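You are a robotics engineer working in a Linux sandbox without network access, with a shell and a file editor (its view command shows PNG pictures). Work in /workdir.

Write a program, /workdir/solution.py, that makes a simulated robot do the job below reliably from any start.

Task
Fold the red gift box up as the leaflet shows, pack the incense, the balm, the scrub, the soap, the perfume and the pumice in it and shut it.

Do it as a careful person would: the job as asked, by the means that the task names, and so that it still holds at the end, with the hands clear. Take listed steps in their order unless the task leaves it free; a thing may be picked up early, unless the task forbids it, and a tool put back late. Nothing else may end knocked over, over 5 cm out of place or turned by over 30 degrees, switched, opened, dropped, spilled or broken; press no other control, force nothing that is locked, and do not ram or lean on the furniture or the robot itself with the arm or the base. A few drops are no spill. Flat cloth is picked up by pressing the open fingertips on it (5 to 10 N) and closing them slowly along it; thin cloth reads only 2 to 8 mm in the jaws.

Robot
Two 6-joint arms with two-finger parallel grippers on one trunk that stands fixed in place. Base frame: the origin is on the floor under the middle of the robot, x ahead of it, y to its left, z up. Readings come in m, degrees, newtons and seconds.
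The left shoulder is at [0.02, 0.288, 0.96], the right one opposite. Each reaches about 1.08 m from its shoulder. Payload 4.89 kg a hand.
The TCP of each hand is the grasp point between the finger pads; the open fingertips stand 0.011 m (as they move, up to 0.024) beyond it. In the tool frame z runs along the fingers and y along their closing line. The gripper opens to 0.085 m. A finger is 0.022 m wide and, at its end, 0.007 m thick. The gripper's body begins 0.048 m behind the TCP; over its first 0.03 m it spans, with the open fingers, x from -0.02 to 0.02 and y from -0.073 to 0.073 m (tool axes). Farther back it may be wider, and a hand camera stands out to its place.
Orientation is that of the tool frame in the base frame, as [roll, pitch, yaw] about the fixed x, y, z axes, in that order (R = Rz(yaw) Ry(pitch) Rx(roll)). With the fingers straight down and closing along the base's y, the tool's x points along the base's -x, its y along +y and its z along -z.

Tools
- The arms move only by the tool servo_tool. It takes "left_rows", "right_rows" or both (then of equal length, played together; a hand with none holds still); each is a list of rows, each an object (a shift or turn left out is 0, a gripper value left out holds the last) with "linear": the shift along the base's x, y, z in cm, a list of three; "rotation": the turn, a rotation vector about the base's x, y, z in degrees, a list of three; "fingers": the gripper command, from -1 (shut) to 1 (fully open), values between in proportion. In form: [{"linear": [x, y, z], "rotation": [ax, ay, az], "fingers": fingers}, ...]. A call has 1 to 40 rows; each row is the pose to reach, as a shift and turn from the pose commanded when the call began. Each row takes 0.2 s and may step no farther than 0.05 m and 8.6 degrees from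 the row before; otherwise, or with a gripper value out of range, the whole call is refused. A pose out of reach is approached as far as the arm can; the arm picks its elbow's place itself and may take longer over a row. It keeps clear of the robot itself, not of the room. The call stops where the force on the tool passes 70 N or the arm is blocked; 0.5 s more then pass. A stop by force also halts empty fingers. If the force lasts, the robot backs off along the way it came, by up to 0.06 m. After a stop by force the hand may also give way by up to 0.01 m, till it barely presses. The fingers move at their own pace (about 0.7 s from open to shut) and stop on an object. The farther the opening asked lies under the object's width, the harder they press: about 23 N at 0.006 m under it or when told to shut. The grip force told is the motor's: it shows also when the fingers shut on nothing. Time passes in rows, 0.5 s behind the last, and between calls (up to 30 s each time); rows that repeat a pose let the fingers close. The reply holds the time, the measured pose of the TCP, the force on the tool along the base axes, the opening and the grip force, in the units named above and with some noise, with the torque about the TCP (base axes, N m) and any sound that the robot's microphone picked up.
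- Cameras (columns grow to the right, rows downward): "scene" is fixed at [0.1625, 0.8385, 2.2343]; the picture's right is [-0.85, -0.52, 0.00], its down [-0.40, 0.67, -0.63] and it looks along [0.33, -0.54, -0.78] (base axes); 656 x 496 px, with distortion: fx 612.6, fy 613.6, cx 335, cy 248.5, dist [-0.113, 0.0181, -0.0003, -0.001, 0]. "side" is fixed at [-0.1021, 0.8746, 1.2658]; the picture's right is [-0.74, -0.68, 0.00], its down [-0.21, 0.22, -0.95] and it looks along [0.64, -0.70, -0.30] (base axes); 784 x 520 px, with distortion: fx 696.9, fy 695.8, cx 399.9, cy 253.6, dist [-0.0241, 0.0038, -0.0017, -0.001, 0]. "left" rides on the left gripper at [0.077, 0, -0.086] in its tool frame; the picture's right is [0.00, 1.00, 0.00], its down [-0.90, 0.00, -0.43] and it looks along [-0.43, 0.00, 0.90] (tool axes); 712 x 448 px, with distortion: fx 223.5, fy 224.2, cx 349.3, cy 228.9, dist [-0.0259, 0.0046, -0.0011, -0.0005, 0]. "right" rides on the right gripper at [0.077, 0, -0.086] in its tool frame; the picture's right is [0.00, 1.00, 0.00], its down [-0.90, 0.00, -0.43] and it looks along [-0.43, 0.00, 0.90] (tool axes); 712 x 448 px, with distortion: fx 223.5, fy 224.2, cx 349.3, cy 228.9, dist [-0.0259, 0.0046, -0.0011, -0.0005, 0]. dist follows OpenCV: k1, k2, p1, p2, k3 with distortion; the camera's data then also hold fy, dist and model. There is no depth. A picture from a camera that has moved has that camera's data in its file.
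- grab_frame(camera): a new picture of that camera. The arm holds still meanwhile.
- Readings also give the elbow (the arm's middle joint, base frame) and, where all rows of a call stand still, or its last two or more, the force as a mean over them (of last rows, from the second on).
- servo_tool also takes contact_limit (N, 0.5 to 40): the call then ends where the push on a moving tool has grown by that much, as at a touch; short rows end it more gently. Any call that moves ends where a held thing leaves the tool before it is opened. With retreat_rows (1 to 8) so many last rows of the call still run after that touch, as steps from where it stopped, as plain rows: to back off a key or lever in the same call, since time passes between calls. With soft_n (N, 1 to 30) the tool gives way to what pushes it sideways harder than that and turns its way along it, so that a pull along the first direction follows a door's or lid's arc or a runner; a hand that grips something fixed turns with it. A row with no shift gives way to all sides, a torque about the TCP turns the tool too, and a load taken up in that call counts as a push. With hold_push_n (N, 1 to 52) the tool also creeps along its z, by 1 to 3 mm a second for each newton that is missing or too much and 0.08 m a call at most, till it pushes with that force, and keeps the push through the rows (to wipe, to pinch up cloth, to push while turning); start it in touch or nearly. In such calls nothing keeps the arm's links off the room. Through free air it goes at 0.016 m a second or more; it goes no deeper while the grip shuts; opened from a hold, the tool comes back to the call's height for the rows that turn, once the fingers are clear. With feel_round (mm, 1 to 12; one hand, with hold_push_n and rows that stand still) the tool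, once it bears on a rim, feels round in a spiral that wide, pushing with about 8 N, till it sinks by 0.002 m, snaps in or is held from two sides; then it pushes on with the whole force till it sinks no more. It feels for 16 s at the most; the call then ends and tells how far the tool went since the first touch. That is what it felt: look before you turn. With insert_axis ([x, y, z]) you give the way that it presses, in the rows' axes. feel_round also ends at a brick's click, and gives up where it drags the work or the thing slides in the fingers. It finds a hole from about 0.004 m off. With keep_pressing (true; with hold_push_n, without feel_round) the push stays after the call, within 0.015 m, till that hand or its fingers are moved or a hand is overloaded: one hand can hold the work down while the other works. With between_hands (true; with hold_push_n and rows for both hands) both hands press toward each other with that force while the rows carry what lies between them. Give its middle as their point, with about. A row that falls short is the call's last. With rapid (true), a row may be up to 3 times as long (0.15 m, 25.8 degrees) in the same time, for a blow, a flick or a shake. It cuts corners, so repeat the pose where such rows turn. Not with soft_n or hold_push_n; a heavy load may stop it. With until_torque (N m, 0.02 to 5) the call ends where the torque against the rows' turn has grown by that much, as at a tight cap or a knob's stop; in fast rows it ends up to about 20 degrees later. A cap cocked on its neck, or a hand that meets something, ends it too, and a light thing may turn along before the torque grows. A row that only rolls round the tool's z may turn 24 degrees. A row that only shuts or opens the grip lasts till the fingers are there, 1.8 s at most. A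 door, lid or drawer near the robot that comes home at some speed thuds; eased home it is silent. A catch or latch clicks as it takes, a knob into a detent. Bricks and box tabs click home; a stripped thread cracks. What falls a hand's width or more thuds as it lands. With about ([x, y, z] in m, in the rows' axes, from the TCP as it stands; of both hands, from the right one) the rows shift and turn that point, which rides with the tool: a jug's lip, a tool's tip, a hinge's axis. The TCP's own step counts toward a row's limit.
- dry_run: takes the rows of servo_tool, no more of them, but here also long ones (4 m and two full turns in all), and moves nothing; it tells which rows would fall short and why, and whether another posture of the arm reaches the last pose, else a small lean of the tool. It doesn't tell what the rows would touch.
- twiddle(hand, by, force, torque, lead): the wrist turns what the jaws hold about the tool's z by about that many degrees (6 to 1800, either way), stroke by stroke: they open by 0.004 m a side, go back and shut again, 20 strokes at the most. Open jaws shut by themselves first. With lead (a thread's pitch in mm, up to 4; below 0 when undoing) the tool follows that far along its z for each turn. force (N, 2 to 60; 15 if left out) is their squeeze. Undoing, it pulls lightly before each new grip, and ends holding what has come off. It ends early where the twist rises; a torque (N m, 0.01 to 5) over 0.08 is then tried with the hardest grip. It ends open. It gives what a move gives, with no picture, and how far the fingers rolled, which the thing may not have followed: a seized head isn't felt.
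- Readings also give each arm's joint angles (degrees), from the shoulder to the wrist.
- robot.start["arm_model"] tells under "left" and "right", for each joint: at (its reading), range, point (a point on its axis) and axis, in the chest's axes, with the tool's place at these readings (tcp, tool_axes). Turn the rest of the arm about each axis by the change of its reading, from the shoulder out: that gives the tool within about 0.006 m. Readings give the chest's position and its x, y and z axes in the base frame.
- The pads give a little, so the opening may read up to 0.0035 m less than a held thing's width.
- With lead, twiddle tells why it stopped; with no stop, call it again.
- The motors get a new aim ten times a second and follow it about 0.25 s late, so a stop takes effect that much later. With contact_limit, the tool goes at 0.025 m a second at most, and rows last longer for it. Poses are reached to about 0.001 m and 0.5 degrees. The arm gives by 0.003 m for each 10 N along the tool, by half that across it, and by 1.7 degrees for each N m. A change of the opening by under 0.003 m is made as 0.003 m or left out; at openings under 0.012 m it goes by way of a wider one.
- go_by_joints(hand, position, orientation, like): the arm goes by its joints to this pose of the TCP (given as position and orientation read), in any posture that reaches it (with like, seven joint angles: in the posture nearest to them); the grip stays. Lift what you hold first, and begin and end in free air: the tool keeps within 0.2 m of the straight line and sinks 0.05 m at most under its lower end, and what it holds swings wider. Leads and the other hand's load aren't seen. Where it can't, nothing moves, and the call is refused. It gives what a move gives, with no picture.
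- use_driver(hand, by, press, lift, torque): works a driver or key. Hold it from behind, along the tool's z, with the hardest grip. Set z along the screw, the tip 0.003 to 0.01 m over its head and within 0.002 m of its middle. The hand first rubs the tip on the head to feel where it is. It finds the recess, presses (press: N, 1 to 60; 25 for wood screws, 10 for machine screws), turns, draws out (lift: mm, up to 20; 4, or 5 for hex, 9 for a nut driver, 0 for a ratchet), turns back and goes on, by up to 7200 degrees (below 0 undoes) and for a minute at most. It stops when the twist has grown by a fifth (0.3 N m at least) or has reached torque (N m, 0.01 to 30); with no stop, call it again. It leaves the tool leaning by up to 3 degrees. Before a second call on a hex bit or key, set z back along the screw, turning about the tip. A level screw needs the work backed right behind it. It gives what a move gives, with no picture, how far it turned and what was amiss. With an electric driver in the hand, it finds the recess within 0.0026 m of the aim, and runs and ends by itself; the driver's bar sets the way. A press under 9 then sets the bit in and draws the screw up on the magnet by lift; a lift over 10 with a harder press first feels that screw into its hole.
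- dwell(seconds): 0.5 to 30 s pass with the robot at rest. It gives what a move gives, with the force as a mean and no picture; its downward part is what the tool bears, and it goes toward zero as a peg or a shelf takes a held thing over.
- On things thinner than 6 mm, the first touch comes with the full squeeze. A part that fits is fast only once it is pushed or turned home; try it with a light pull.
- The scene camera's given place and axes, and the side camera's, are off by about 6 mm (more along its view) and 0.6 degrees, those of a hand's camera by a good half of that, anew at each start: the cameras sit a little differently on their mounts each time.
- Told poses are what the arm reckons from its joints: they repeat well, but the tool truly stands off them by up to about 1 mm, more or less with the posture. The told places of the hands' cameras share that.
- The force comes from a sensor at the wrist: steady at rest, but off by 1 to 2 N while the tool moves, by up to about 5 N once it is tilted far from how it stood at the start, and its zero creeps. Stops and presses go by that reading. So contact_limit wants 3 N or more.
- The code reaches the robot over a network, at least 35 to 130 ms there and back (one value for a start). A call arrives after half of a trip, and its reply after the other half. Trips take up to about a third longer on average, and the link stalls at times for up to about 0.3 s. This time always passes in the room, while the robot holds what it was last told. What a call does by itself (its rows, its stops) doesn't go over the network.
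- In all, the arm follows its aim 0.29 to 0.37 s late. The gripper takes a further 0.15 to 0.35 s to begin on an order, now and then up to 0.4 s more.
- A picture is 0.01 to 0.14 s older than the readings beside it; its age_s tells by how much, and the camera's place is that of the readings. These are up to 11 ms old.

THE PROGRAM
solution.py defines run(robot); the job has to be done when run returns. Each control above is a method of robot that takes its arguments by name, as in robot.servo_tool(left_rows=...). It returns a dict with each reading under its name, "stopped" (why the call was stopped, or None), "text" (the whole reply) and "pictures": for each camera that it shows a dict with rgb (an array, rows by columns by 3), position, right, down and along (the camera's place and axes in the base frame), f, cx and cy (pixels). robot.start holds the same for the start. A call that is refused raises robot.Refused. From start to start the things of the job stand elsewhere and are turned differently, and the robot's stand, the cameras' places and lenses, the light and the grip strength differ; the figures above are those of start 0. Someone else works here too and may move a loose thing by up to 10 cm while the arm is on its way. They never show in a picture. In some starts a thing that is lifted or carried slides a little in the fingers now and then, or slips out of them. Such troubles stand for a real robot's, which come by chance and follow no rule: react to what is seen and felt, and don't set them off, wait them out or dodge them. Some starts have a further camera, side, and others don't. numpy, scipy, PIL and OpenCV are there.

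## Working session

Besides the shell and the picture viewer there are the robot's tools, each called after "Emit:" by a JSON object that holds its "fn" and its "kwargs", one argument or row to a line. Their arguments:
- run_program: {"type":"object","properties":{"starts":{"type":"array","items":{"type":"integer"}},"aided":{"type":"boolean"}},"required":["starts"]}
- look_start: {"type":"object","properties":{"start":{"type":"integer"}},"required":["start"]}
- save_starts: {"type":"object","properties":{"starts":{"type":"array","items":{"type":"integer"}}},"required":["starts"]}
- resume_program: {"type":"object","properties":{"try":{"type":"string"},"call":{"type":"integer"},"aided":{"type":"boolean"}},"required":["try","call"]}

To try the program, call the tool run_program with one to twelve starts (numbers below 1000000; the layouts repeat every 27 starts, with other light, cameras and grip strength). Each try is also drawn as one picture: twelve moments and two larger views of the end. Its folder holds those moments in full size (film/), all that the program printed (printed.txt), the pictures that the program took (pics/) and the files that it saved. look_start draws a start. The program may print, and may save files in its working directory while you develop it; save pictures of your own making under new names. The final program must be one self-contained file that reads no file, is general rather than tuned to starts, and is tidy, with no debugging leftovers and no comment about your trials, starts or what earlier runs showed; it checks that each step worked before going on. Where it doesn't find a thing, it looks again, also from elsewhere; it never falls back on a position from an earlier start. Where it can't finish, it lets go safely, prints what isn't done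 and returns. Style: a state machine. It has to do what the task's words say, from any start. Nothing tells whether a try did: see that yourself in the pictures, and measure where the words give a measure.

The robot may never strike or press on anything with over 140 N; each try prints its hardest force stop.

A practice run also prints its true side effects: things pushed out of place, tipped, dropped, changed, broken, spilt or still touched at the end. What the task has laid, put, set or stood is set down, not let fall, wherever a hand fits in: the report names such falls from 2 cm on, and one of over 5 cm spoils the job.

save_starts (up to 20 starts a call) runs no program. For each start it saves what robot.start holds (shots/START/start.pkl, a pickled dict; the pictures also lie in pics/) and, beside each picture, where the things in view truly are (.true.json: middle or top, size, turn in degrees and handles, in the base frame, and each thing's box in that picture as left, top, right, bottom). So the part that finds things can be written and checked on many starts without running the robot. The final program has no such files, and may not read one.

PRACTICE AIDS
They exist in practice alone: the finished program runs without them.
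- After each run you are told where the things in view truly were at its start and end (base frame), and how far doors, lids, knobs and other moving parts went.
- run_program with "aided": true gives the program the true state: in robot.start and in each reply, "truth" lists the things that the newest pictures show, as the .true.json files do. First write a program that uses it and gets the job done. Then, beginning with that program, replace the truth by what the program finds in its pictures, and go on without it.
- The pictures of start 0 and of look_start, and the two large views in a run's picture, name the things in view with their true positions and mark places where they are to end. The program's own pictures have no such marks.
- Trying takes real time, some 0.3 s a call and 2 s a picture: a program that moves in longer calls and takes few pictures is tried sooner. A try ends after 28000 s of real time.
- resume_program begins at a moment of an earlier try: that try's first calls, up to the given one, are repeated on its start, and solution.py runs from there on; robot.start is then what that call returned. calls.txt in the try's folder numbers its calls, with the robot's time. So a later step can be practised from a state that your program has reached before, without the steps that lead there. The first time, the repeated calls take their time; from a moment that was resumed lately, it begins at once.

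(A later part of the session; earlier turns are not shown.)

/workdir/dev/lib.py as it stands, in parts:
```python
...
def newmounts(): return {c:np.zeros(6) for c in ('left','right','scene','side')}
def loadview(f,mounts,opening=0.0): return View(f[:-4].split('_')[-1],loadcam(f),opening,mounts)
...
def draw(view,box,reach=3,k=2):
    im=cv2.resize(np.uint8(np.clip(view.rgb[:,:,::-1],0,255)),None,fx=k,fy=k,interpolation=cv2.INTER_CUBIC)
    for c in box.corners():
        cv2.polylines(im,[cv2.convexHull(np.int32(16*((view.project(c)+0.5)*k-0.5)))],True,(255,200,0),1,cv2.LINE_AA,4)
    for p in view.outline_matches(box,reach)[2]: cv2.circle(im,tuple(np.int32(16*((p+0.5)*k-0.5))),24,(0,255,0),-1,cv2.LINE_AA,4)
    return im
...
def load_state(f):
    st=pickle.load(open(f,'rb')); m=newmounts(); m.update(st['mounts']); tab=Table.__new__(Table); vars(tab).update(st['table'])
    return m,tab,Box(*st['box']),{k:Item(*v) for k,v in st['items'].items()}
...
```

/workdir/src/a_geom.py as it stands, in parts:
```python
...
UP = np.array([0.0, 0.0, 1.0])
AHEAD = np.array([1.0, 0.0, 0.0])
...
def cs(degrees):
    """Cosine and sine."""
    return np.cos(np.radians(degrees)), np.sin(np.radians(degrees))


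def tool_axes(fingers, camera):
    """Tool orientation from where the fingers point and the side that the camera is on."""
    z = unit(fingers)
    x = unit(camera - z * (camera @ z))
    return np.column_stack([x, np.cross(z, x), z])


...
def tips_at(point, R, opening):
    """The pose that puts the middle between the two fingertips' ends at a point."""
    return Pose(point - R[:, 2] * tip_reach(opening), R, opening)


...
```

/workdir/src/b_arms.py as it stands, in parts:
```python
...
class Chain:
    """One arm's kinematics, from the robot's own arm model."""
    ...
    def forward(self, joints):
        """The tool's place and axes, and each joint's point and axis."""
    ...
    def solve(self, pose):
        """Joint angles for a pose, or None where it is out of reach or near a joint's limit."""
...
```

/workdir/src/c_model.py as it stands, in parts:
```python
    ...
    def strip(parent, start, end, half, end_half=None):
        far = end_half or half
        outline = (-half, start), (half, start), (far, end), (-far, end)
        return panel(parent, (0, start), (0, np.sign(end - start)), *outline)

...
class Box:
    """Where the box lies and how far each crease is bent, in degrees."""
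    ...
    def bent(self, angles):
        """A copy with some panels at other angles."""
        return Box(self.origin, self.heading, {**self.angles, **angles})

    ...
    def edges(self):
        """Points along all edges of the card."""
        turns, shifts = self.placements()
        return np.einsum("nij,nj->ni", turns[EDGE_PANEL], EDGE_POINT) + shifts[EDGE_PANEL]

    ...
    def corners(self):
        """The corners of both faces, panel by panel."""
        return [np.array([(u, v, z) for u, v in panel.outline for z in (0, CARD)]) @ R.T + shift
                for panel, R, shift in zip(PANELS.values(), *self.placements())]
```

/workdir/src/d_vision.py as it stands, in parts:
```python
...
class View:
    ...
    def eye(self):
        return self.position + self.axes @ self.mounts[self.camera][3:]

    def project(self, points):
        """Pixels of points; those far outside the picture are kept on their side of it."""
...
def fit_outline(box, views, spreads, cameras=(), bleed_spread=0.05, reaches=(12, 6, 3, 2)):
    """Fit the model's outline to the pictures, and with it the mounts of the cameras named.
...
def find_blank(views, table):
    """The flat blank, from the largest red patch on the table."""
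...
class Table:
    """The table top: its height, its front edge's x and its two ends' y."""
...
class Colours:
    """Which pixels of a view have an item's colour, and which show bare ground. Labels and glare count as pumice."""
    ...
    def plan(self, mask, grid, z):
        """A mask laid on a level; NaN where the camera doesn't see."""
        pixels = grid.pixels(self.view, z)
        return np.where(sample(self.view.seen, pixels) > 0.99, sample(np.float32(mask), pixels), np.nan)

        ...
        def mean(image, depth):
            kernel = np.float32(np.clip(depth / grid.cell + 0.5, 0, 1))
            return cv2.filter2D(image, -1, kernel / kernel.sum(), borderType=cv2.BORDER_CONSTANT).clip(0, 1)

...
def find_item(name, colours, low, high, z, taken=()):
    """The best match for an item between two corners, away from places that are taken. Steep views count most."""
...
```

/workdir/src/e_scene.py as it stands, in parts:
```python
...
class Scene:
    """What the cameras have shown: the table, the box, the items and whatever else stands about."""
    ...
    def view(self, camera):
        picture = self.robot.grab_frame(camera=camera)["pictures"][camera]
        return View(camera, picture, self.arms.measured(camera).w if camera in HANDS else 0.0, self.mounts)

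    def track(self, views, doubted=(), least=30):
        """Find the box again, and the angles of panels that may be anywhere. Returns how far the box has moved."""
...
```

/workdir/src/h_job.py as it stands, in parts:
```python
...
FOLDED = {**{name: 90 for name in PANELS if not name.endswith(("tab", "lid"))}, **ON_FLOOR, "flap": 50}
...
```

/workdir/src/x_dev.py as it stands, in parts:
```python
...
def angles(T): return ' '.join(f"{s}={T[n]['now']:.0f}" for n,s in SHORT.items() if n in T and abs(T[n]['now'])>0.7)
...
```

View /workdir/runs/056_start232/film.png

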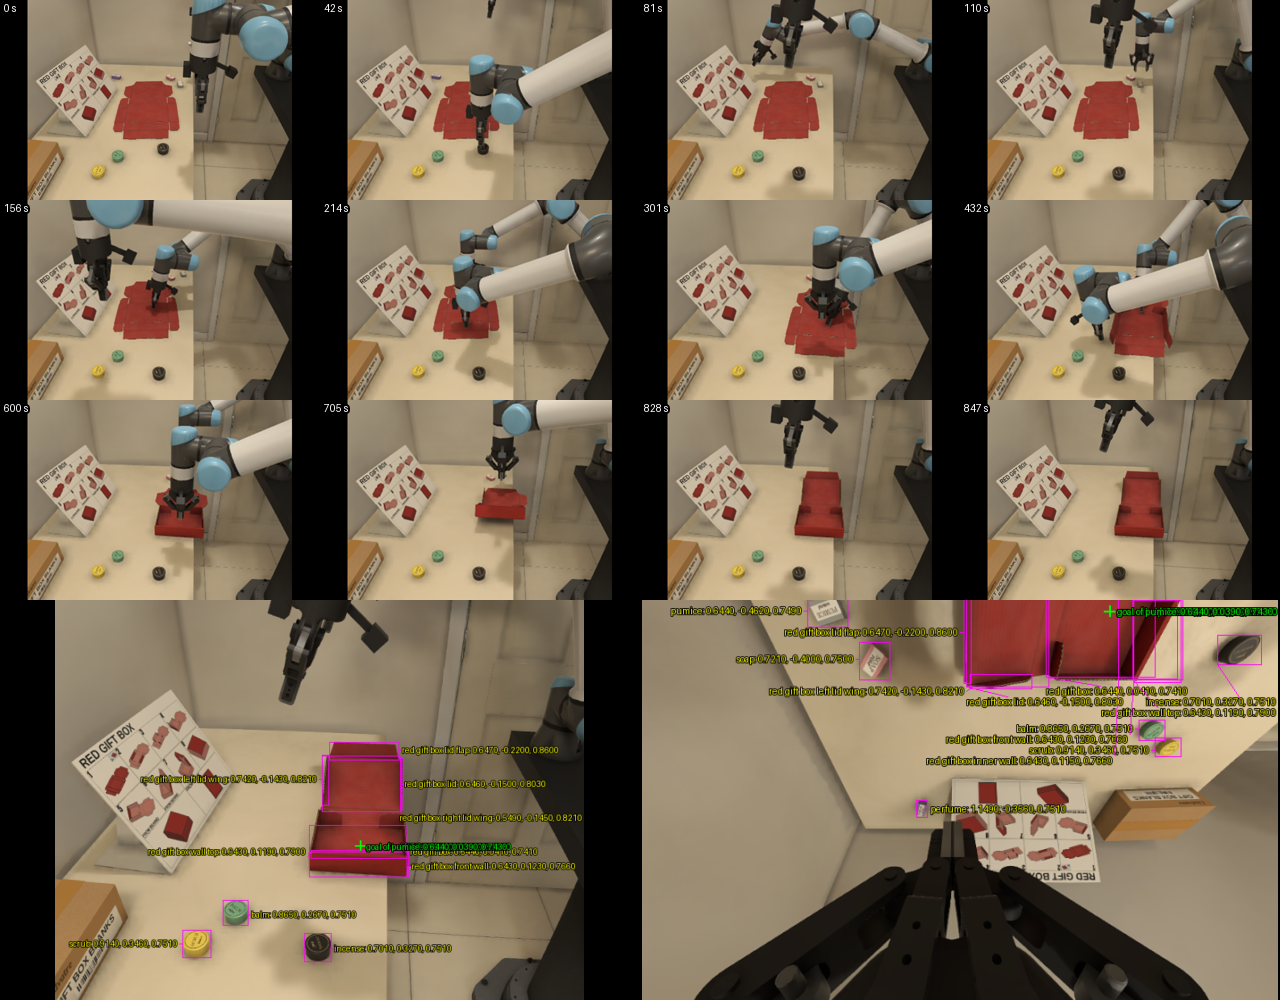

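```bash
cd /workdir/dev; cat > t29.py <<'E'
from lib import *
st=pickle.load(open('/workdir/shots/0/start.pkl','rb'))
m=st['arm_model']['right']; print({k:np.array(v,float).round(3).tolist() for k,v in m.items()})
ch=Chain(m,st['chest position'])
for lean in range(0,91,10):
    c,s=cs(lean); out=[]
    for camup in (1,-1):
        best=None
        for x in np.arange(0.9,1.3,0.005):
            R=tool_axes(-UP*c+AHEAD*s,camup*(AHEAD*c+UP*s)); j=ch.solve(tips_at(np.array([x,-0.356,0.75]),R,0.03))
            if j is not None and j[2]>14: best=round(x,3),j.round(0),ch.forward(j)[2][3:,2].round(3)
        out.append(best)
    print(lean,out[0], out[1] and out[1][0])
E
python3 t29.py; cd ..; sed -n 55,80p runs/056_start232/calls.txt | tr '\n' ';'; python3 - <<'E'
import cv2,numpy as np
d='/workdir/runs/056_start232/pics/'
ims=[cv2.imread(d+f+'.png') for f in ('058_right','061_right','077_right','080_right')]
cv2.imwrite('/tmp/v.png',cv2.resize(np.vstack([np.hstack(ims[:2]),np.hstack(ims[2:])]),None,fx=.8,fy=.8))
E
```

```text
{'at': [-6.43, 7.37, 0.0, 103.2, 110.5, 90.0, -6.46], 'range': [[-170.0, 170.0], [-95.0, 112.0], [0.0, 0.0], [2.0, 164.0], [-66.0, 273.0], [-170.0, 170.0], [-175.0, 175.0]], 'point': [[0.06, -0.42, 0.0], [0.075, -0.283, 0.0], [0.075, -0.283, 0.0], [0.115, -0.419, 0.422], [0.48, -0.46, 0.284], [0.494, -0.334, 0.284], [0.593, -0.345, 0.184]], 'axis': [[0.0, 0.0, 1.0], [0.112, 0.994, 0.0], [0.0, 0.0, 0.0], [0.112, 0.994, 0.0], [-0.112, -0.994, 0.0], [-0.994, 0.112, 0.001], [-0.001, 0.0, -1.0]], 'slides': [0.0, 0.0, 0.0, 0.0, 0.0, 0.0, 0.0], 'tcp': [0.593, -0.345, 0.042], 'tool_axes': [[-1.0, -0.001, 0.001], [-0.001, 1.0, 0.0], [-0.001, 0.0, -1.0]]}
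0 None 0.975
10 None 1.02
20 None 1.06
30 None 1.095
40 None 1.12
50 None 1.135
60 None 1.14
70 None 1.135
80 None 1.115
90 None 1.08
55 125.8 s servo_tool;56 127.1 s servo_tool;57 129.6 s servo_tool;58 134.3 s servo_tool;59 134.4 s grab_frame;60 134.4 s grab_frame;61 137.1 s servo_tool;62 137.2 s grab_frame;63 137.2 s grab_frame;64 137.5 s grab_frame;65 147.4 s servo_tool;66 147.4 s grab_frame;67 147.5 s grab_frame;68 151.7 s servo_tool;69 154.7 s servo_tool;70 156.2 s servo_tool;71 157.7 s servo_tool;72 159.2 s servo_tool;73 160.9 s servo_tool;74 165.4 s servo_tool;75 165.5 s grab_frame;76 165.5 s grab_frame;77 167.9 s servo_tool;78 168.0 s grab_frame;79 168.1 s grab_frame;80 172.2 s servo_tool;
```

View /tmp/v.png

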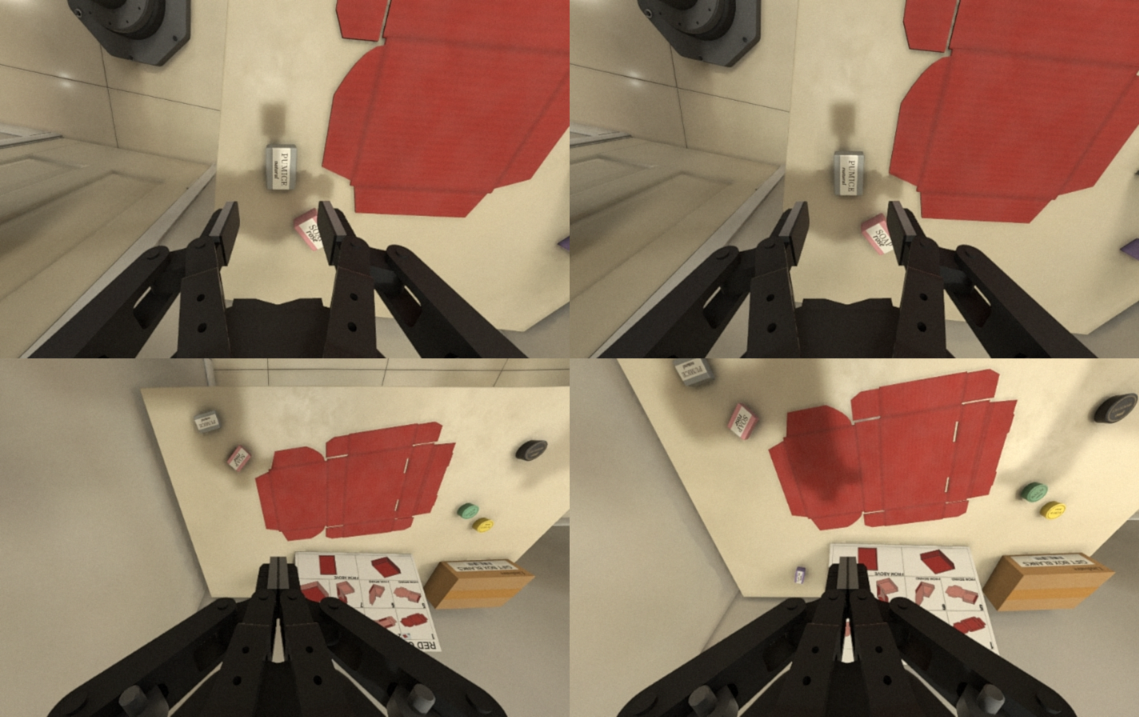

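```bash
cd /workdir/dev; cat > t30.py <<'E'
from lib import *
import sys
def probe(d,fs,show=None):
    m=newmounts(); views=[loadview(d+f+'.png',m) for f in fs]
    box=find_blank(views[:2],0.75); 
    box.origin[2]=0.74; box=fit_outline(box,views,{"x":.01,"y":.01,"heading":2},reaches=(12,8,6))[0]
    orig=Table.first_step; out=[]
    def fs_(plans,places):
        change = np.linalg.norm(np.concatenate([plan[6:] - plan[:-6] for plan in plans], axis=1), axis=2)
        strength = np.array([np.nanpercentile(row, 20) if np.isfinite(row).sum() > 120 else 0 for row in change])
        med = np.array([np.nanpercentile(row, 50) if np.isfinite(row).sum() > 120 else 0 for row in change])
        try: r=orig(plans,places)
        except Trouble: r=np.nan
        out.append('%.3f (max %.3f at %.3f; med %.3f at %.3f; noise %.3f)'%(r,strength.max(),places[3:-3][strength.argmax()],med.max(),places[3:-3][med.argmax()],np.median(strength[strength>0])))
        return r if np.isfinite(r) else 0.58
    Table.first_step=staticmethod(fs_); Table(views,box); Table.first_step=staticmethod(orig)
    print(d[-14:],*out,sep='\n   ')
d='/workdir/runs/056_start225/pics/'
probe(d,['002_left','003_right','014_left','015_right']); probe(d,['017_left','018_right','029_left','030_right']); probe(d,['032_left','033_right','044_left','045_right'])
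ims=[cv2.imread(d+f+'.png') for f in ('002_left','003_right','014_left','015_right')]
cv2.imwrite('/tmp/v.png',cv2.resize(np.vstack([np.hstack(ims[:2]),np.hstack(ims[2:])]),None,fx=.7,fy=.7))
E
python3 t30.py; ls ../runs/056_start232/pics/*.png | xargs -n1 basename | sed -n 19,40p | tr '\n' ' '
```

```text
start225/pics/
   0.583 (max 0.210 at 0.584; med 0.360 at 0.584; noise 0.009)
   -0.648 (max 0.705 at -0.648; med 0.767 at -0.648; noise 0.006)
   0.545 (max 0.025 at 0.540; med 0.422 at 0.546; noise 0.010)
start225/pics/
   nan (max 0.012 at 0.720; med 0.033 at 0.714; noise 0.007)
   -0.648 (max 0.555 at -0.646; med 0.933 at -0.648; noise 0.006)
   0.546 (max 0.082 at 0.548; med 0.493 at 0.546; noise 0.010)
start225/pics/
   0.583 (max 0.188 at 0.584; med 0.355 at 0.584; noise 0.010)
   -0.649 (max 0.698 at -0.648; med 0.764 at -0.648; noise 0.006)
   0.546 (max 0.025 at 0.540; med 0.414 at 0.546; noise 0.010)
076_left.png 077_right.png 079_left.png 080_right.png 081_scene.png 084_left.png 085_right.png 095_left.png 096_right.png 098_left.png 099_right.png 109_left.png 110_right.png 111_scene.png 131_left.png 132_right.png 147_left.png 148_right.png 150_left.png 151_right.png 154_left.png 155_right.png 
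```

View /tmp/v.png

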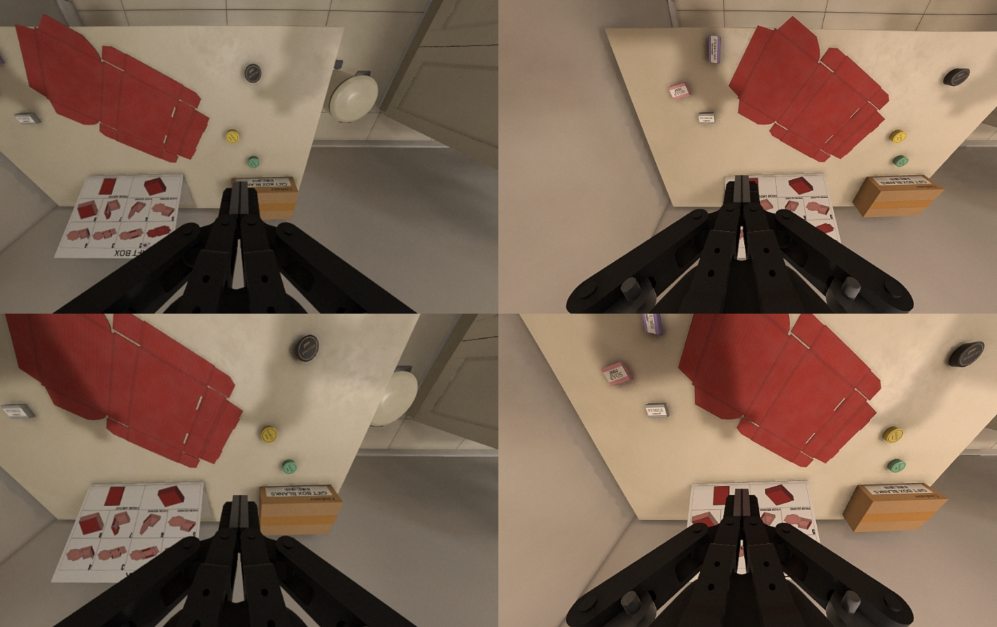

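```bash
cd /workdir/dev; ls ../runs/056_start227/pics/*.png | xargs -n1 basename | sed 's/.png//' | awk -F_ '$1>300 && $1<500' | tr '\n' ' '; grep -c "" ../runs/056_start227/calls.txt; python3 - <<'E'
import json,glob
for f in sorted(glob.glob('/workdir/runs/056_start227/pics/*.json')):
    n=int(f.split('/')[-1][:3])
    if 335<n<440: d=json.load(open(f)); print(f.split('/')[-1][:-5],[round(x,2) for x in d['position']],end='; ')
E
```

```text
304_right 323_left 324_right 330_right 339_left 340_right 346_right 364_left 365_right 367_left 368_right 375_right 382_left 383_right 385_left 386_right 393_right 400_left 401_right 403_left 404_right 411_right 418_left 419_right 421_left 422_right 424_left 425_right 427_left 428_right 429_scene 438_left 439_right 441_left 454_left 457_left 458_right 460_left 473_left 476_left 477_right 479_left 491_left 494_left 495_right 497_right 523
339_left [0.69, 0.12, 1.09]; 340_right [0.7, -0.31, 1.03]; 346_right [0.7, -0.31, 1.03]; 364_left [0.69, 0.12, 1.09]; 365_right [0.7, -0.31, 1.04]; 367_left [0.69, 0.13, 1.09]; 368_right [0.7, -0.31, 1.04]; 375_right [0.7, -0.31, 1.04]; 382_left [0.69, 0.12, 1.09]; 383_right [0.7, -0.31, 1.04]; 385_left [0.69, 0.13, 1.09]; 386_right [0.7, -0.31, 1.04]; 393_right [0.7, -0.31, 1.04]; 400_left [0.69, 0.12, 1.09]; 401_right [0.7, -0.31, 1.04]; 403_left [0.69, 0.13, 1.09]; 404_right [0.7, -0.31, 1.04]; 411_right [0.7, -0.31, 1.04]; 418_left [0.7, 0.12, 1.09]; 419_right [0.7, -0.31, 1.04]; 421_left [0.69, 0.13, 1.09]; 422_right [0.7, -0.31, 1.04]; 424_left [0.63, 0.3, 1.23]; 425_right [0.63, -0.3, 1.23]; 427_left [0.71, 0.19, 1.17]; 428_right [0.71, -0.19, 1.17]; 429_scene [0.23, 0.65, 1.71]; 438_left [0.63, 0.3, 1.23]; 439_right [0.63, -0.3, 1.23]; 
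```

```bash
cd /workdir/dev; cat > t31.py <<'E'
from lib import *
d='/workdir/runs/056_start227/pics/'
def mk(views):
    sc=Scene(None,None); sc.mounts=views[0].mounts; sc.calibrated=True; sc.rocks=True
    sc.locked=("front wall","wall top","inner wall","far side","near side","far front ear","near front ear")
    sc.box=Box([.686,.04,.74],-90).bent({**FOLDED,'flap':51,'far wing':92,'near wing':92,'far back ear':88,'near back ear':88}); return sc
import os
nums=sorted(os.path.basename(f)[:-4] for f in glob.glob(d+'*.png'))
print(nums[:48])
m=newmounts(); ims=[]
for fs in (('364_left','365_right'),('418_left','419_right')):
    views=[loadview(d+f+'.png',m) for f in fs]; sc=mk(views); sc.track(views,('flap',)); b=sc.box
    print(fs,b.origin,b.heading,{k:round(v) for k,v in b.angles.items() if k in('floor','back wall','flap','lid')})
    ims.append(np.hstack([draw(v,b,k=1)[:330,100:620] for v in views]))
cv2.imwrite('/tmp/v.png',np.vstack(ims))
E
python3 t31.py
```

```text
['000_left', '000_right', '000_scene', '000_side', '002_left', '003_right', '014_left', '015_right', '016_scene', '020_right', '036_right', '039_right', '054_right', '070_left', '071_right', '074_left', '075_right', '076_scene', '094_left', '095_right', '111_left', '112_right', '114_left', '115_right', '117_left', '118_right', '122_left', '123_right', '125_left', '126_right', '129_left', '130_right', '132_left', '133_right', '138_left', '155_left', '156_right', '162_left', '170_left', '171_right', '176_right', '191_left', '192_right', '197_left', '212_left', '213_right', '217_left', '235_left']
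('364_left', '365_right') [0.6928 0.041  0.74  ] -88.69584098936876 {'floor': 0, 'back wall': 32, 'lid': 0, 'flap': 51}
('418_left', '419_right') [0.6931 0.0406 0.74  ] -88.73923318751288 {'floor': 0, 'back wall': 32, 'lid': 0, 'flap': 38}
```

View /tmp/v.png

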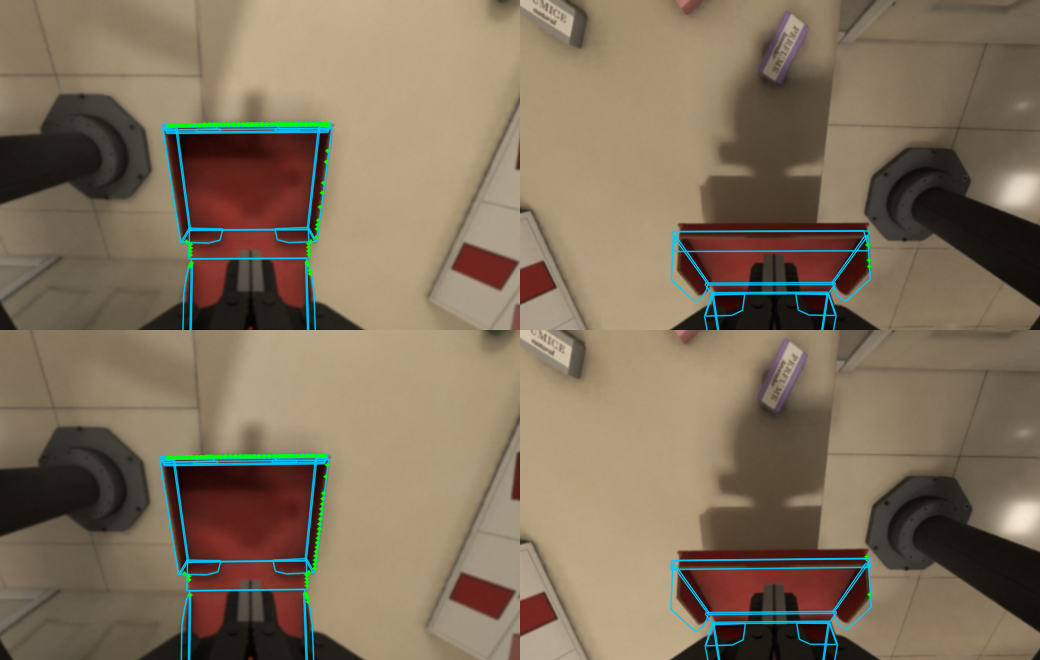

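```bash
cd /workdir/dev; cat > t32.py <<'E'
from lib import *
d='/workdir/runs/056_start232/pics/'
m=newmounts(); v0=[loadview(d+f+'.png',m) for f in ('048_left','049_right','052_left','053_right')]
box=find_blank(v0[:2],.75); box.origin[2]=.74; box=fit_outline(box,v0,{"x":.01,"y":.01,"heading":2},reaches=(12,8,6))[0]; table=Table(v0,box); print(vars(table))
p=np.array([1.149,-.356]); ims=[]
for fs in (('049_right','053_right','054_scene'),('077_right','080_right','081_scene'),('401_right','405_right','408_right','409_scene','412_right','415_right')):
    cols=[Colours(loadview(d+f+'.png',m),table,box) for f in fs]
    for f,c in zip(fs,cols):
        it=find_item('perfume',[c],p-.04,p+.04,.74); e=c.view.eye(); dn=e[2]-.74; st=dn**2/(dn**2+np.sum((p-e[:2])**2))
        print(f,it.p[:2].round(3),round(it.yaw),'%.2f w=%.2f'%(it.score,st**2),end=' | ')
        x,y=np.int32(c.view.project(np.r_[p,.75])); s=(slice(y-20,y+20),slice(x-20,x+20))
        a=np.uint8(c.view.rgb.clip(0,255))[s][:,:,::-1]; k=np.dstack([np.uint8(k[s])*255 for k in (c.masks['pumice'],c.masks['bare'],c.masks['perfume'])])
        if a.shape==(40,40,3): ims.append(cv2.resize(np.vstack([a,k]),None,fx=2.5,fy=2.5,interpolation=0))
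    it=find_item('perfume',cols[:3],*table.corners(),.74); print('\n  ALL',it.p[:2].round(3),'%.2f'%it.score)
cv2.imwrite('/tmp/v.png',np.hstack(ims))
E
python3 t32.py; cd ..; cat src/x_dev.py | head -50; ls runs/*/log.txt | wc -l
```

```text
{'z': np.float64(0.74), 'edge': np.float64(0.581370578460105), 'ends': [np.float64(-0.597776681462779), np.float64(0.5936711876091901)]}
049_right [ 1.015 -0.49 ] -9 0.00 w=0.22 | 053_right [ 1.127 -0.351] 162 0.42 w=0.21 | 054_scene [ 1.015 -0.49 ] -9 0.00 w=0.04 | 
  ALL [ 1.127 -0.351] 0.37
077_right [ 1.015 -0.49 ] -9 0.00 w=0.22 | 080_right [ 1.126 -0.35 ] 164 0.42 w=0.21 | 081_scene [ 1.015 -0.49 ] -9 0.00 w=0.04 | 
  ALL [ 1.126 -0.35 ] 0.36
401_right [ 1.015 -0.49 ] -9 0.00 w=0.07 | 405_right [ 1.015 -0.49 ] -9 0.00 w=0.22 | 408_right [ 1.127 -0.351] 162 0.38 w=0.21 | 409_scene [ 1.015 -0.49 ] -9 0.00 w=0.04 | 412_right [ 1.015 -0.49 ] -9 0.00 w=0.30 | 415_right [ 1.125 -0.352] 164 0.31 w=0.22 | 
  ALL [ 1.126 -0.351] 0.38


# ---- dev only ----
import time, pickle
np.set_printoptions(precision=4,suppress=True,linewidth=200)
SHORT={'right side':'rs','left side':'ls','right front ear':'rfe','left front ear':'lfe','right back ear':'rbe','left back ear':'lbe','front wall':'fw','wall top':'wt','inner wall':'iw','back wall':'bw','lid':'lid','lid flap':'flap','right lid wing':'rw','left lid wing':'lw'}
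PIV={'right side':(.1015,0),'left side':(-.1015,0),'right front ear':(.1266,-.0783),'left front ear':(-.1266,-.0783),'right back ear':(.1266,.0783),'left back ear':(-.1266,.0783),'front wall':(0,-.0815),'wall top':(0,-.1306),'inner wall':(0,-.1374),'back wall':(0,.0815),'lid':(0,.1305),'lid flap':(0,.2835),'right lid wing':(.097,.2072),'left lid wing':(-.097,.2072)}
TRUE={}; LOG=open('log.txt','w'); NOW={'t':0,'n':0}
def log(*a): print('%4d %5.0f'%(NOW['n'],NOW['t']),*a,file=LOG,flush=True)
def note(r):
    NOW['n']+=1; NOW['t']=r.get('time',NOW['t']); t=r.get('truth') or []
    if isinstance(t,dict): t=t.get('things',t)
    NOW['new']={x['name'].replace('red gift box ','').replace('red gift ',''):x for x in t}; TRUE.update(NOW['new'])
def angles(T): return ' '.join(f"{s}={T[n]['now']:.0f}" for n,s in SHORT.items() if n in T and abs(T[n]['now'])>0.7)
def true_box():
    T=NOW['new']; b=TRUE['box']; a=np.radians(b['yaw']); c=np.array(b['centre'][:2])
    N=[n for n in PIV if n in T and T[n]['pivot'][2]<0.7445 and not ('ear' in n)]
    P=np.array([(0,0)]+[PIV[n] for n in N]); Q=np.array([c]+[T[n]['pivot'][:2] for n in N])
    x=least_squares(lambda x: np.r_[(P@turn(UP,np.degrees(x[2]))[:2,:2].T+x[:2]-Q).ravel(),0.06*(x[2]-a)],np.r_[c,a]).x
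    return Box([x[0],x[1],0.74],np.degrees(x[2])+90)
PREV={}
def DELTA(b):
    out=[]
    now=(tuple(b.get('centre',())),b.get('yaw'))
    if PREV.get('box')!=now: out.append('box%s %s t%s'%(list(now[0]),now[1],b.get('tilt'))); PREV['box']=now
    for n,s in SHORT.items():
        if n in NOW['new'] and abs(NOW['new'][n]['now']-PREV.get(n,0))>1.5: PREV[n]=NOW['new'][n]['now']; out.append('%s=%.0f'%(s,PREV[n]))
    for n in KINDS:
        if n in NOW['new']:
            c=np.array(NOW['new'][n]['centre'])
            if n in PREV and np.linalg.norm(c-PREV[n])>0.0025: out.append('%s%s'%(n,c.tolist())); PREV[n]=c
            PREV.setdefault(n,c)
    return ' '.join(out)
class Spy:
    def __init__(s,r): s.r=r; s.start=r.start; s.Refused=r.Refused; s.job=None
    def grab_frame(s,**k):
        r=s.r.grab_frame(**k); note(r); return r
    def servo_tool(s,**k):
        r=s.r.servo_tool(**k); note(r)
        import inspect
        who='<'.join([f.function for f in inspect.stack(0)[2:9] if f.function not in ('play','move','move_both','arrive','run','wrapped','<module>','_run_code','_run_module_code','run_path')][:2])
        H=[h for h in HANDS if h+'_rows' in k]; b=TRUE.get('box',{}); ax=s.job.box.axes if s.job and s.job.box else np.eye(3)
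        log('  .',who,*['%s F%s w%.1f'%(h[0],np.round(np.array(r.get(h+'_mean force') or r[h+'_ft_force'])@ax,0),1000*r[h+'_opening']) for h in H],DELTA(b),(r['stopped'] or '')[:70].replace('stopped in ','').replace('the force on the tool changed by as much as was asked','TOUCH').replace('the force on the tool changed by','TOUCH'),*[l for l in r['text'].split('\n') if 'heard' in l])
        return r
def spy(cls,name,after):
    f=getattr(cls,name)
    def wrapped(self,*a,**k):
        t=time.time(); r=f(self,*a,**k); after(self,r,a,time.time()-t); return r
    setattr(cls,name,wrapped)
def both(b):
56
```

View /tmp/v.png

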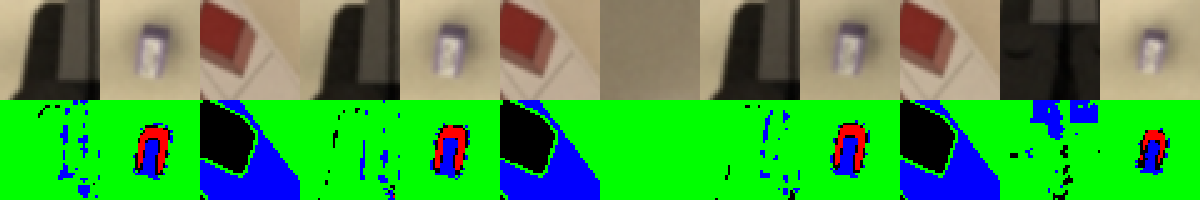

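```bash
cd /workdir/dev; cat > t33.py <<'E'
from lib import *
import os
from multiprocessing import Pool
def probe(d):
    fs=sorted(f for f in glob.glob(d+'/pics/*.png') if not os.path.basename(f).startswith('000') and 'scene' not in f)[:4]
    m=newmounts(); views=[loadview(f,m) for f in fs]
    box=find_blank(views[:2],0.75); box.origin[2]=0.74; box=fit_outline(box,views,{"x":.01,"y":.01,"heading":2},reaches=(12,8,6))[0]
    orig=Table.first_step; out=[]
    def fs_(plans,places):
        change = np.linalg.norm(np.concatenate([plan[6:] - plan[:-6] for plan in plans], axis=1), axis=2)
        S={q:np.array([np.nanpercentile(row, q) if np.isfinite(row).sum() > 120 else 0 for row in change]) for q in (20,30,40,50)}
        try: r=orig(plans,places)
        except Trouble: r=places[3:-3][S[50].argmax()]
        P=places[3:-3]; near=np.abs(P-r)<0.02; before=np.arange(len(P))<np.flatnonzero(near)[0]
        out.append((r,[(S[q][near].max(),S[q][before].max(initial=0)) for q in S])); return r
    Table.first_step=staticmethod(fs_); Table(views,box); Table.first_step=staticmethod(orig)
    return d,out
D=sorted(glob.glob('/workdir/runs/05[156]_start*')+glob.glob('/workdir/runs/04[69]_start*'))
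R=Pool(4).map(probe,D); pickle.dump(R,open('/tmp/edges.pkl','wb'))
print(len(R))
for k,n in enumerate(('front','right','left')):
    A=np.array([o[k][1] for d,o in R]); print(n, sorted(set(round(o[k][0],2) for d,o in R)))
    for i,q in enumerate((20,30,40,50)): print('  q',q,'true min',np.sort(A[:,i,0])[:4].round(3),'false max',np.sort(A[:,i,1])[-4:].round(3),'ratio',np.sort(A[:,i,1]/A[:,i,0])[-3:].round(2))
E
python3 t33.py 2>&1 | sed 's/np.float64//g'; cd ..; sed -n 50,90p src/x_dev.py | cut -c1-220; grep -h "track" runs/049_start18/log.txt | tail -5 | cut -c1-250
```

```text
48
front [(0.57), (0.58), (0.59), (0.63), (0.64)]
  q 20 true min [0.106 0.196 0.197 0.197] false max [0.037 0.037 0.043 0.044] ratio [0.15 0.17 0.3 ]
  q 30 true min [0.236 0.246 0.25  0.259] false max [0.063 0.064 0.068 0.072] ratio [0.2  0.21 0.26]
  q 40 true min [0.288 0.293 0.293 0.293] false max [0.098 0.099 0.103 0.108] ratio [0.22 0.23 0.33]
  q 50 true min [0.346 0.357 0.36  0.361] false max [0.134 0.146 0.151 0.168] ratio [0.29 0.3  0.44]
right [(-0.71), (-0.7), (-0.69), (-0.66), (-0.65), (-0.64), (-0.61), (-0.6), (-0.59), (-0.57), (-0.56), (-0.55), (-0.54)]
  q 20 true min [0.112 0.112 0.209 0.211] false max [0.02  0.036 0.036 0.09 ] ratio [0.09 0.09 0.14]
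  q 30 true min [0.226 0.236 0.238 0.238] false max [0.028 0.046 0.056 0.106] ratio [0.1  0.11 0.15]
  q 40 true min [0.566 0.6   0.615 0.624] false max [0.047 0.063 0.072 0.124] ratio [0.09 0.1  0.17]
  q 50 true min [0.705 0.716 0.75  0.752] false max [0.075 0.083 0.097 0.159] ratio [0.1  0.11 0.2 ]
left [(0.49), (0.5), (0.54), (0.55), (0.59), (0.6), (0.61), (0.64), (0.65), (0.66)]
  q 20 true min [0.025 0.03  0.044 0.045] false max [0.011 0.012 0.012 0.013] ratio [0.28 0.29 0.37]
  q 30 true min [0.071 0.086 0.102 0.152] false max [0.015 0.016 0.017 0.018] ratio [0.16 0.18 0.18]
  q 40 true min [0.273 0.275 0.281 0.297] false max [0.02  0.022 0.025 0.026] ratio [0.06 0.08 0.09]
  q 50 true min [0.388 0.397 0.422 0.432] false max [0.029 0.036 0.039 0.044] ratio [0.06 0.08 0.11]
def both(b):
    n,f=('right','left') if b.V[1]<0 else ('left','right')
    for k,v in b.angles.items():
        name=k.replace('near',n).replace('far',f).replace('wing','lid wing').replace('flap','lid flap')
        if name in TRUE: yield k,v,TRUE[name]['now']
_fit=fit_outline
def fit_outline(*a,**k):
    r=_fit(*a,**k); NOW['agree']=NOW.get('agree',[])[-3:]+[r[1]]; return r
def a_track(s,r,a,dt):
    b=s.box; e=''
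    if 'box' in TRUE: t=true_box(); e='err %s %.2f'%((1000*(b.origin-t.origin)).round(1),b.heading-t.heading)
    log('track',len(a[0]),b.origin,'%.1f'%b.heading,e,'n%s mv %.1f'%(max(NOW['agree'][-2:]),1000*r)+(' floor=%d'%b.angles['floor'] if s.rocks else ''),' '.join('%s=%.0f/%.0f'%(k,v,t) for k,v,t in both(b) if abs(v-t)>5 or
def ierr(it):
    if it is None: return 'None'
    e=''
    if it.name in TRUE: T=TRUE[it.name]; e=' err %s %.0f'%((1000*(it.p[:2]-T['centre'][:2])).round(0),0 if is_tin(it.name) else (it.yaw-T['yaw']+90)%180-90)
    return '%s %s %.0f s%.2f%s'%(it.name,it.p.round(3),it.yaw,it.score,e)
spy(Scene,'track',a_track)
spy(Scene,'sight',lambda s,r,a,dt: log('sight',ierr(r),'uv',r and s.box.local(r.p).round(3),'%.1fs'%dt))
spy(Scene,'find_items',lambda s,r,a,dt: log('items','%.1fs'%dt,'table %.4f %.3f'%(s.table.z,s.table.edge),np.round(s.table.ends,3),*['\n           '+ierr(i) for i in s.items.values()]))
spy(Packer,'hover',lambda s,r,a,dt: log('hover',a[0],r,'%.1fs'%dt))
spy(Packer,'spot_for',lambda s,r,a,dt: log('spot',r.p,r.yaw,'%.1fs'%dt))
spy(Packer,'slot_for',lambda s,r,a,dt: log('slot',r and (s.scene.box.local(r.p).round(3),round(r.yaw)),'%.1fs'%dt))
spy(Packer,'set_down',lambda s,r,a,dt: log('set',a[0].name,TRUE.get(a[0].name)))
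spy(Job,'after_trouble',lambda s,r,a,dt: log('TROUBLE',a[0],a[1],'->',r))
def save(job,nxt):
    sc=job.scene
    st=dict(state=nxt,mounts=sc.mounts,table=sc.table and vars(sc.table),box=sc.box and (sc.box.origin,sc.box.heading,sc.box.angles),clutter=sc.clutter,items={k:tuple(v) for k,v in sc.items.items()},resume=job.resume,loc
    pickle.dump(st,open('state_%03d.pkl'%NOW['n'],'wb')); log('STATE ->',nxt,{c:(1000*m).round(1).tolist() for c,m in sc.mounts.items() if m.any()} if nxt=='align' else '')
for _n in STATES: spy(Job,_n,lambda s,r,a,dt: save(s,r))
def run(robot):
    robot=Spy(robot); state='survey'
    st=pickle.loads(bytes.fromhex(RESUME)) if RESUME else None
    if st: robot.start.setdefault('arm_model',st['model']); NOW['n']=st['n']
    job=robot.job=Job(robot)
    if st:
        sc=job.scene; state=st['state']; sc.mounts.update(st['mounts']); sc.table=Table.__new__(Table); vars(sc.table).update(st['table'])
        sc.box=Box(*st['box']); sc.clutter=st['clutter']; sc.items={k:Item(*v) for k,v in st['items'].items()}; job.resume=st['resume']; sc.locked=st.get('locked',()); job.packed=st['packed']; sc.calibrated=st['resume']!
    if STOP:
        setattr(job,STOP,lambda: None)
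    job.run(state)
 404   898 track 2 [0.6999 0.0381 0.7411] -90.0 err [-1.1 -1.7  1.1] 0.00 n291 mv 0.4  
 420   931 track 2 [0.6998 0.0379 0.7411] -90.0 err [-1.2 -1.8  1.1] 0.03 n304 mv 0.2  
 436   964 track 2 [0.6998 0.0378 0.7411] -90.0 err [-1.2 -2.   1.1] 0.04 n299 mv 0.2  
 439   971 track 2 [0.6997 0.0381 0.7411] -89.9 err [-1.3 -1.6  1.1] 0.05 n306 mv 0.3 back wall=35/30 lid=-5/-1 
 465  1036 track 2 [0.7014 0.0379 0.7411] -89.8 err [ 0.4 -1.8  1.1] 0.21 n433 mv 2.5 lid=89/93 
```

```bash
cd /workdir; cat runs/04[5-9]_start*/log.txt runs/05*_start*/log.txt | grep " track " | grep -oE "(far|near|front|back)? ?(front|back)? ?(side|ear|wall|wing|flap|lid)=-?[0-9]+/-?[0-9]+" | python3 -c "
import sys,collections
D=collections.defaultdict(list)
for l in sys.stdin:
    k,v=l.strip().split('='); e,t=map(int,v.split('/')); D[k].append((e,t))
for k,v in sorted(D.items()):
    v=[x for x in v if x[0]>12]; es=sorted(set(v)); print(k,len(v),es[:3],es[-3:])
"
cat > dev/t34.py <<'E'
from lib import *
import os
from multiprocessing import Pool
def first_step(plans, places):
    change = np.linalg.norm(np.concatenate([plan[6:] - plan[:-6] for plan in plans], axis=1), axis=2)
    strength = np.array([np.nanpercentile(row, 40) if np.isfinite(row).sum() > 120 else 0 for row in change])
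    first = np.flatnonzero(strength > np.clip(0.5 * strength.max(), 0.06, 0.19))
    near = slice(first[0], first[0] + 8)
    return np.average(places[3:-3][near], weights=strength[near] ** 3)
def probe(f):
    d=os.path.dirname(f); sts=sorted(glob.glob(d+'/state_*.pkl'))
    for s in sts:
        st=pickle.load(open(s,'rb'))
        if st['resume']=='far_side': break
    else: return None
    m,tab,box,_=load_state(s); n=st['n']
    fs=[g for g in sorted(glob.glob(d+'/pics/*.png')) if 'scene' not in g and 'side' not in g]
    hi=[g for g in fs if abs(json.load(open(g[:-4]+'.json'))['position'][2]-1.23)<.03 and abs(abs(json.load(open(g[:-4]+'.json'))['position'][1])-.3)<.02]
    lo=[g for g in fs if json.load(open(g[:-4]+'.json'))['position'][2]<0.98 and abs(json.load(open(g[:-4]+'.json'))['position'][1])<.35]
    out=[]
    orig=Table.first_step
    for pair in (hi[:2],hi[-2:]):
        views=[loadview(g,m) for g in pair]
        try:
            a=Table(views,box); Table.first_step=staticmethod(first_step); b=Table(views,box); out.append((a.edge,b.edge,a.ends[0]-b.ends[0],a.ends[1]-b.ends[1]))
        except Trouble: pass
        Table.first_step=staticmethod(orig)
    return out
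R=[x for r in Pool(4).map(probe,sorted(glob.glob('/workdir/runs/04[569]_start*/log.txt'))) if r for x in r]; R=np.array(R); print(len(R))
T=np.where(R[:,0]>.605,.63,.58)
for i in (0,1): e=1000*(R[:,i]-T); print('edge err mean %.1f sd %.1f'%(e.mean(),e.std()),e.min().round(1),e.max().round(1))
print(np.abs(R[:,2:]).max(0))
E
cd dev && python3 t34.py
```

```text
back wall 178 [(26, 27), (28, 30), (29, 10)] [(35, 40), (36, 30), (37, 32)]
far back ear 29 [(88, 87), (88, 88), (88, 89)] [(88, 88), (88, 89), (88, 92)]
far front ear 29 [(88, 88), (89, 86), (89, 87)] [(89, 87), (89, 88), (90, 88)]
far side 164 [(74, 74), (74, 92), (75, 69)] [(80, 74), (80, 77), (80, 92)]
far wing 31 [(94, 91), (94, 92), (95, 91)] [(97, 95), (98, 94), (98, 95)]
flap 36 [(49, 51), (50, 50), (51, 50)] [(57, 51), (57, 56), (58, 54)]
front wall 29 [(45, 44), (46, 44), (47, 44)] [(45, 44), (46, 44), (47, 44)]
lid 34 [(14, -2), (28, -3), (85, 93)] [(87, 93), (88, 93), (89, 93)]
near back ear 65 [(88, 80), (88, 86), (88, 87)] [(88, 86), (88, 87), (88, 88)]
near front ear 29 [(88, 87), (89, 87), (89, 88)] [(88, 87), (89, 87), (89, 88)]
near side 83 [(76, 75), (77, 71), (77, 72)] [(78, 73), (78, 76), (78, 77)]
near wing 50 [(93, 91), (93, 92), (94, 91)] [(95, 91), (96, 90), (96, 91)]
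wall 88 [(90, 84), (90, 85)] [(90, 84), (90, 85)]multiprocessing.pool.RemoteTraceback: 
"""
Traceback (most recent call last):
  File "/workdir/dev/t34.py", line 16, in probe
    m,tab,box,_=load_state(s); n=st['n']
                                 ~~^^^^^
KeyError: 'n'
"""

The above exception was the direct cause of the following exception:

Traceback (most recent call last):
  File "/workdir/dev/t34.py", line 29, in <module>
    R=[x for r in Pool(4).map(probe,sorted(glob.glob('/workdir/runs/04[569]_start*/log.txt'))) if r for x in r]; R=np.array(R); print(len(R))
                  ~~~~~~~~~~~^^^^^^^^^^^^^^^^^^^^^^^^^^^^^^^^^^^^^^^^^^^^^^^^^^^^^^^^^^^^^^^^^
KeyError: 'n'
```

```bash
cd /workdir/dev && sed -i "s/; n=st\['n'\]//" t34.py && python3 t34.py; cd ..; cat sub.py; grep -n "OVERVIEWS\|def overview_pose" -r src | cut -c1-160
```

```text
56
edge err mean 2.4 sd 0.8 1.0 4.6
edge err mean 2.0 sd 0.7 0.7 3.8
[0.0032 0.0015]
def sub(f,a,b,n=1):
    f='/workdir/src/'+f if '/' not in f else f
    s=open(f).read(); assert s.count(a)>=1,(f,a); assert n==0 or s.count(a)==1,('ambiguous',f,a); open(f,'w').write(s.replace(a,b))
src/e_scene.py:6:OVERVIEWS = (0.72, 0.30, 0.42, 10), (0.80, 0.19, 0.36, 10), (0.84, 0.34, 0.34, 0), (0.74, 0.24, 0.44, 20)
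src/e_scene.py:9:def overview_pose(hand, number, table):
src/e_scene.py:11:    x, y, height, lean = OVERVIEWS[number % len(OVERVIEWS)]
```

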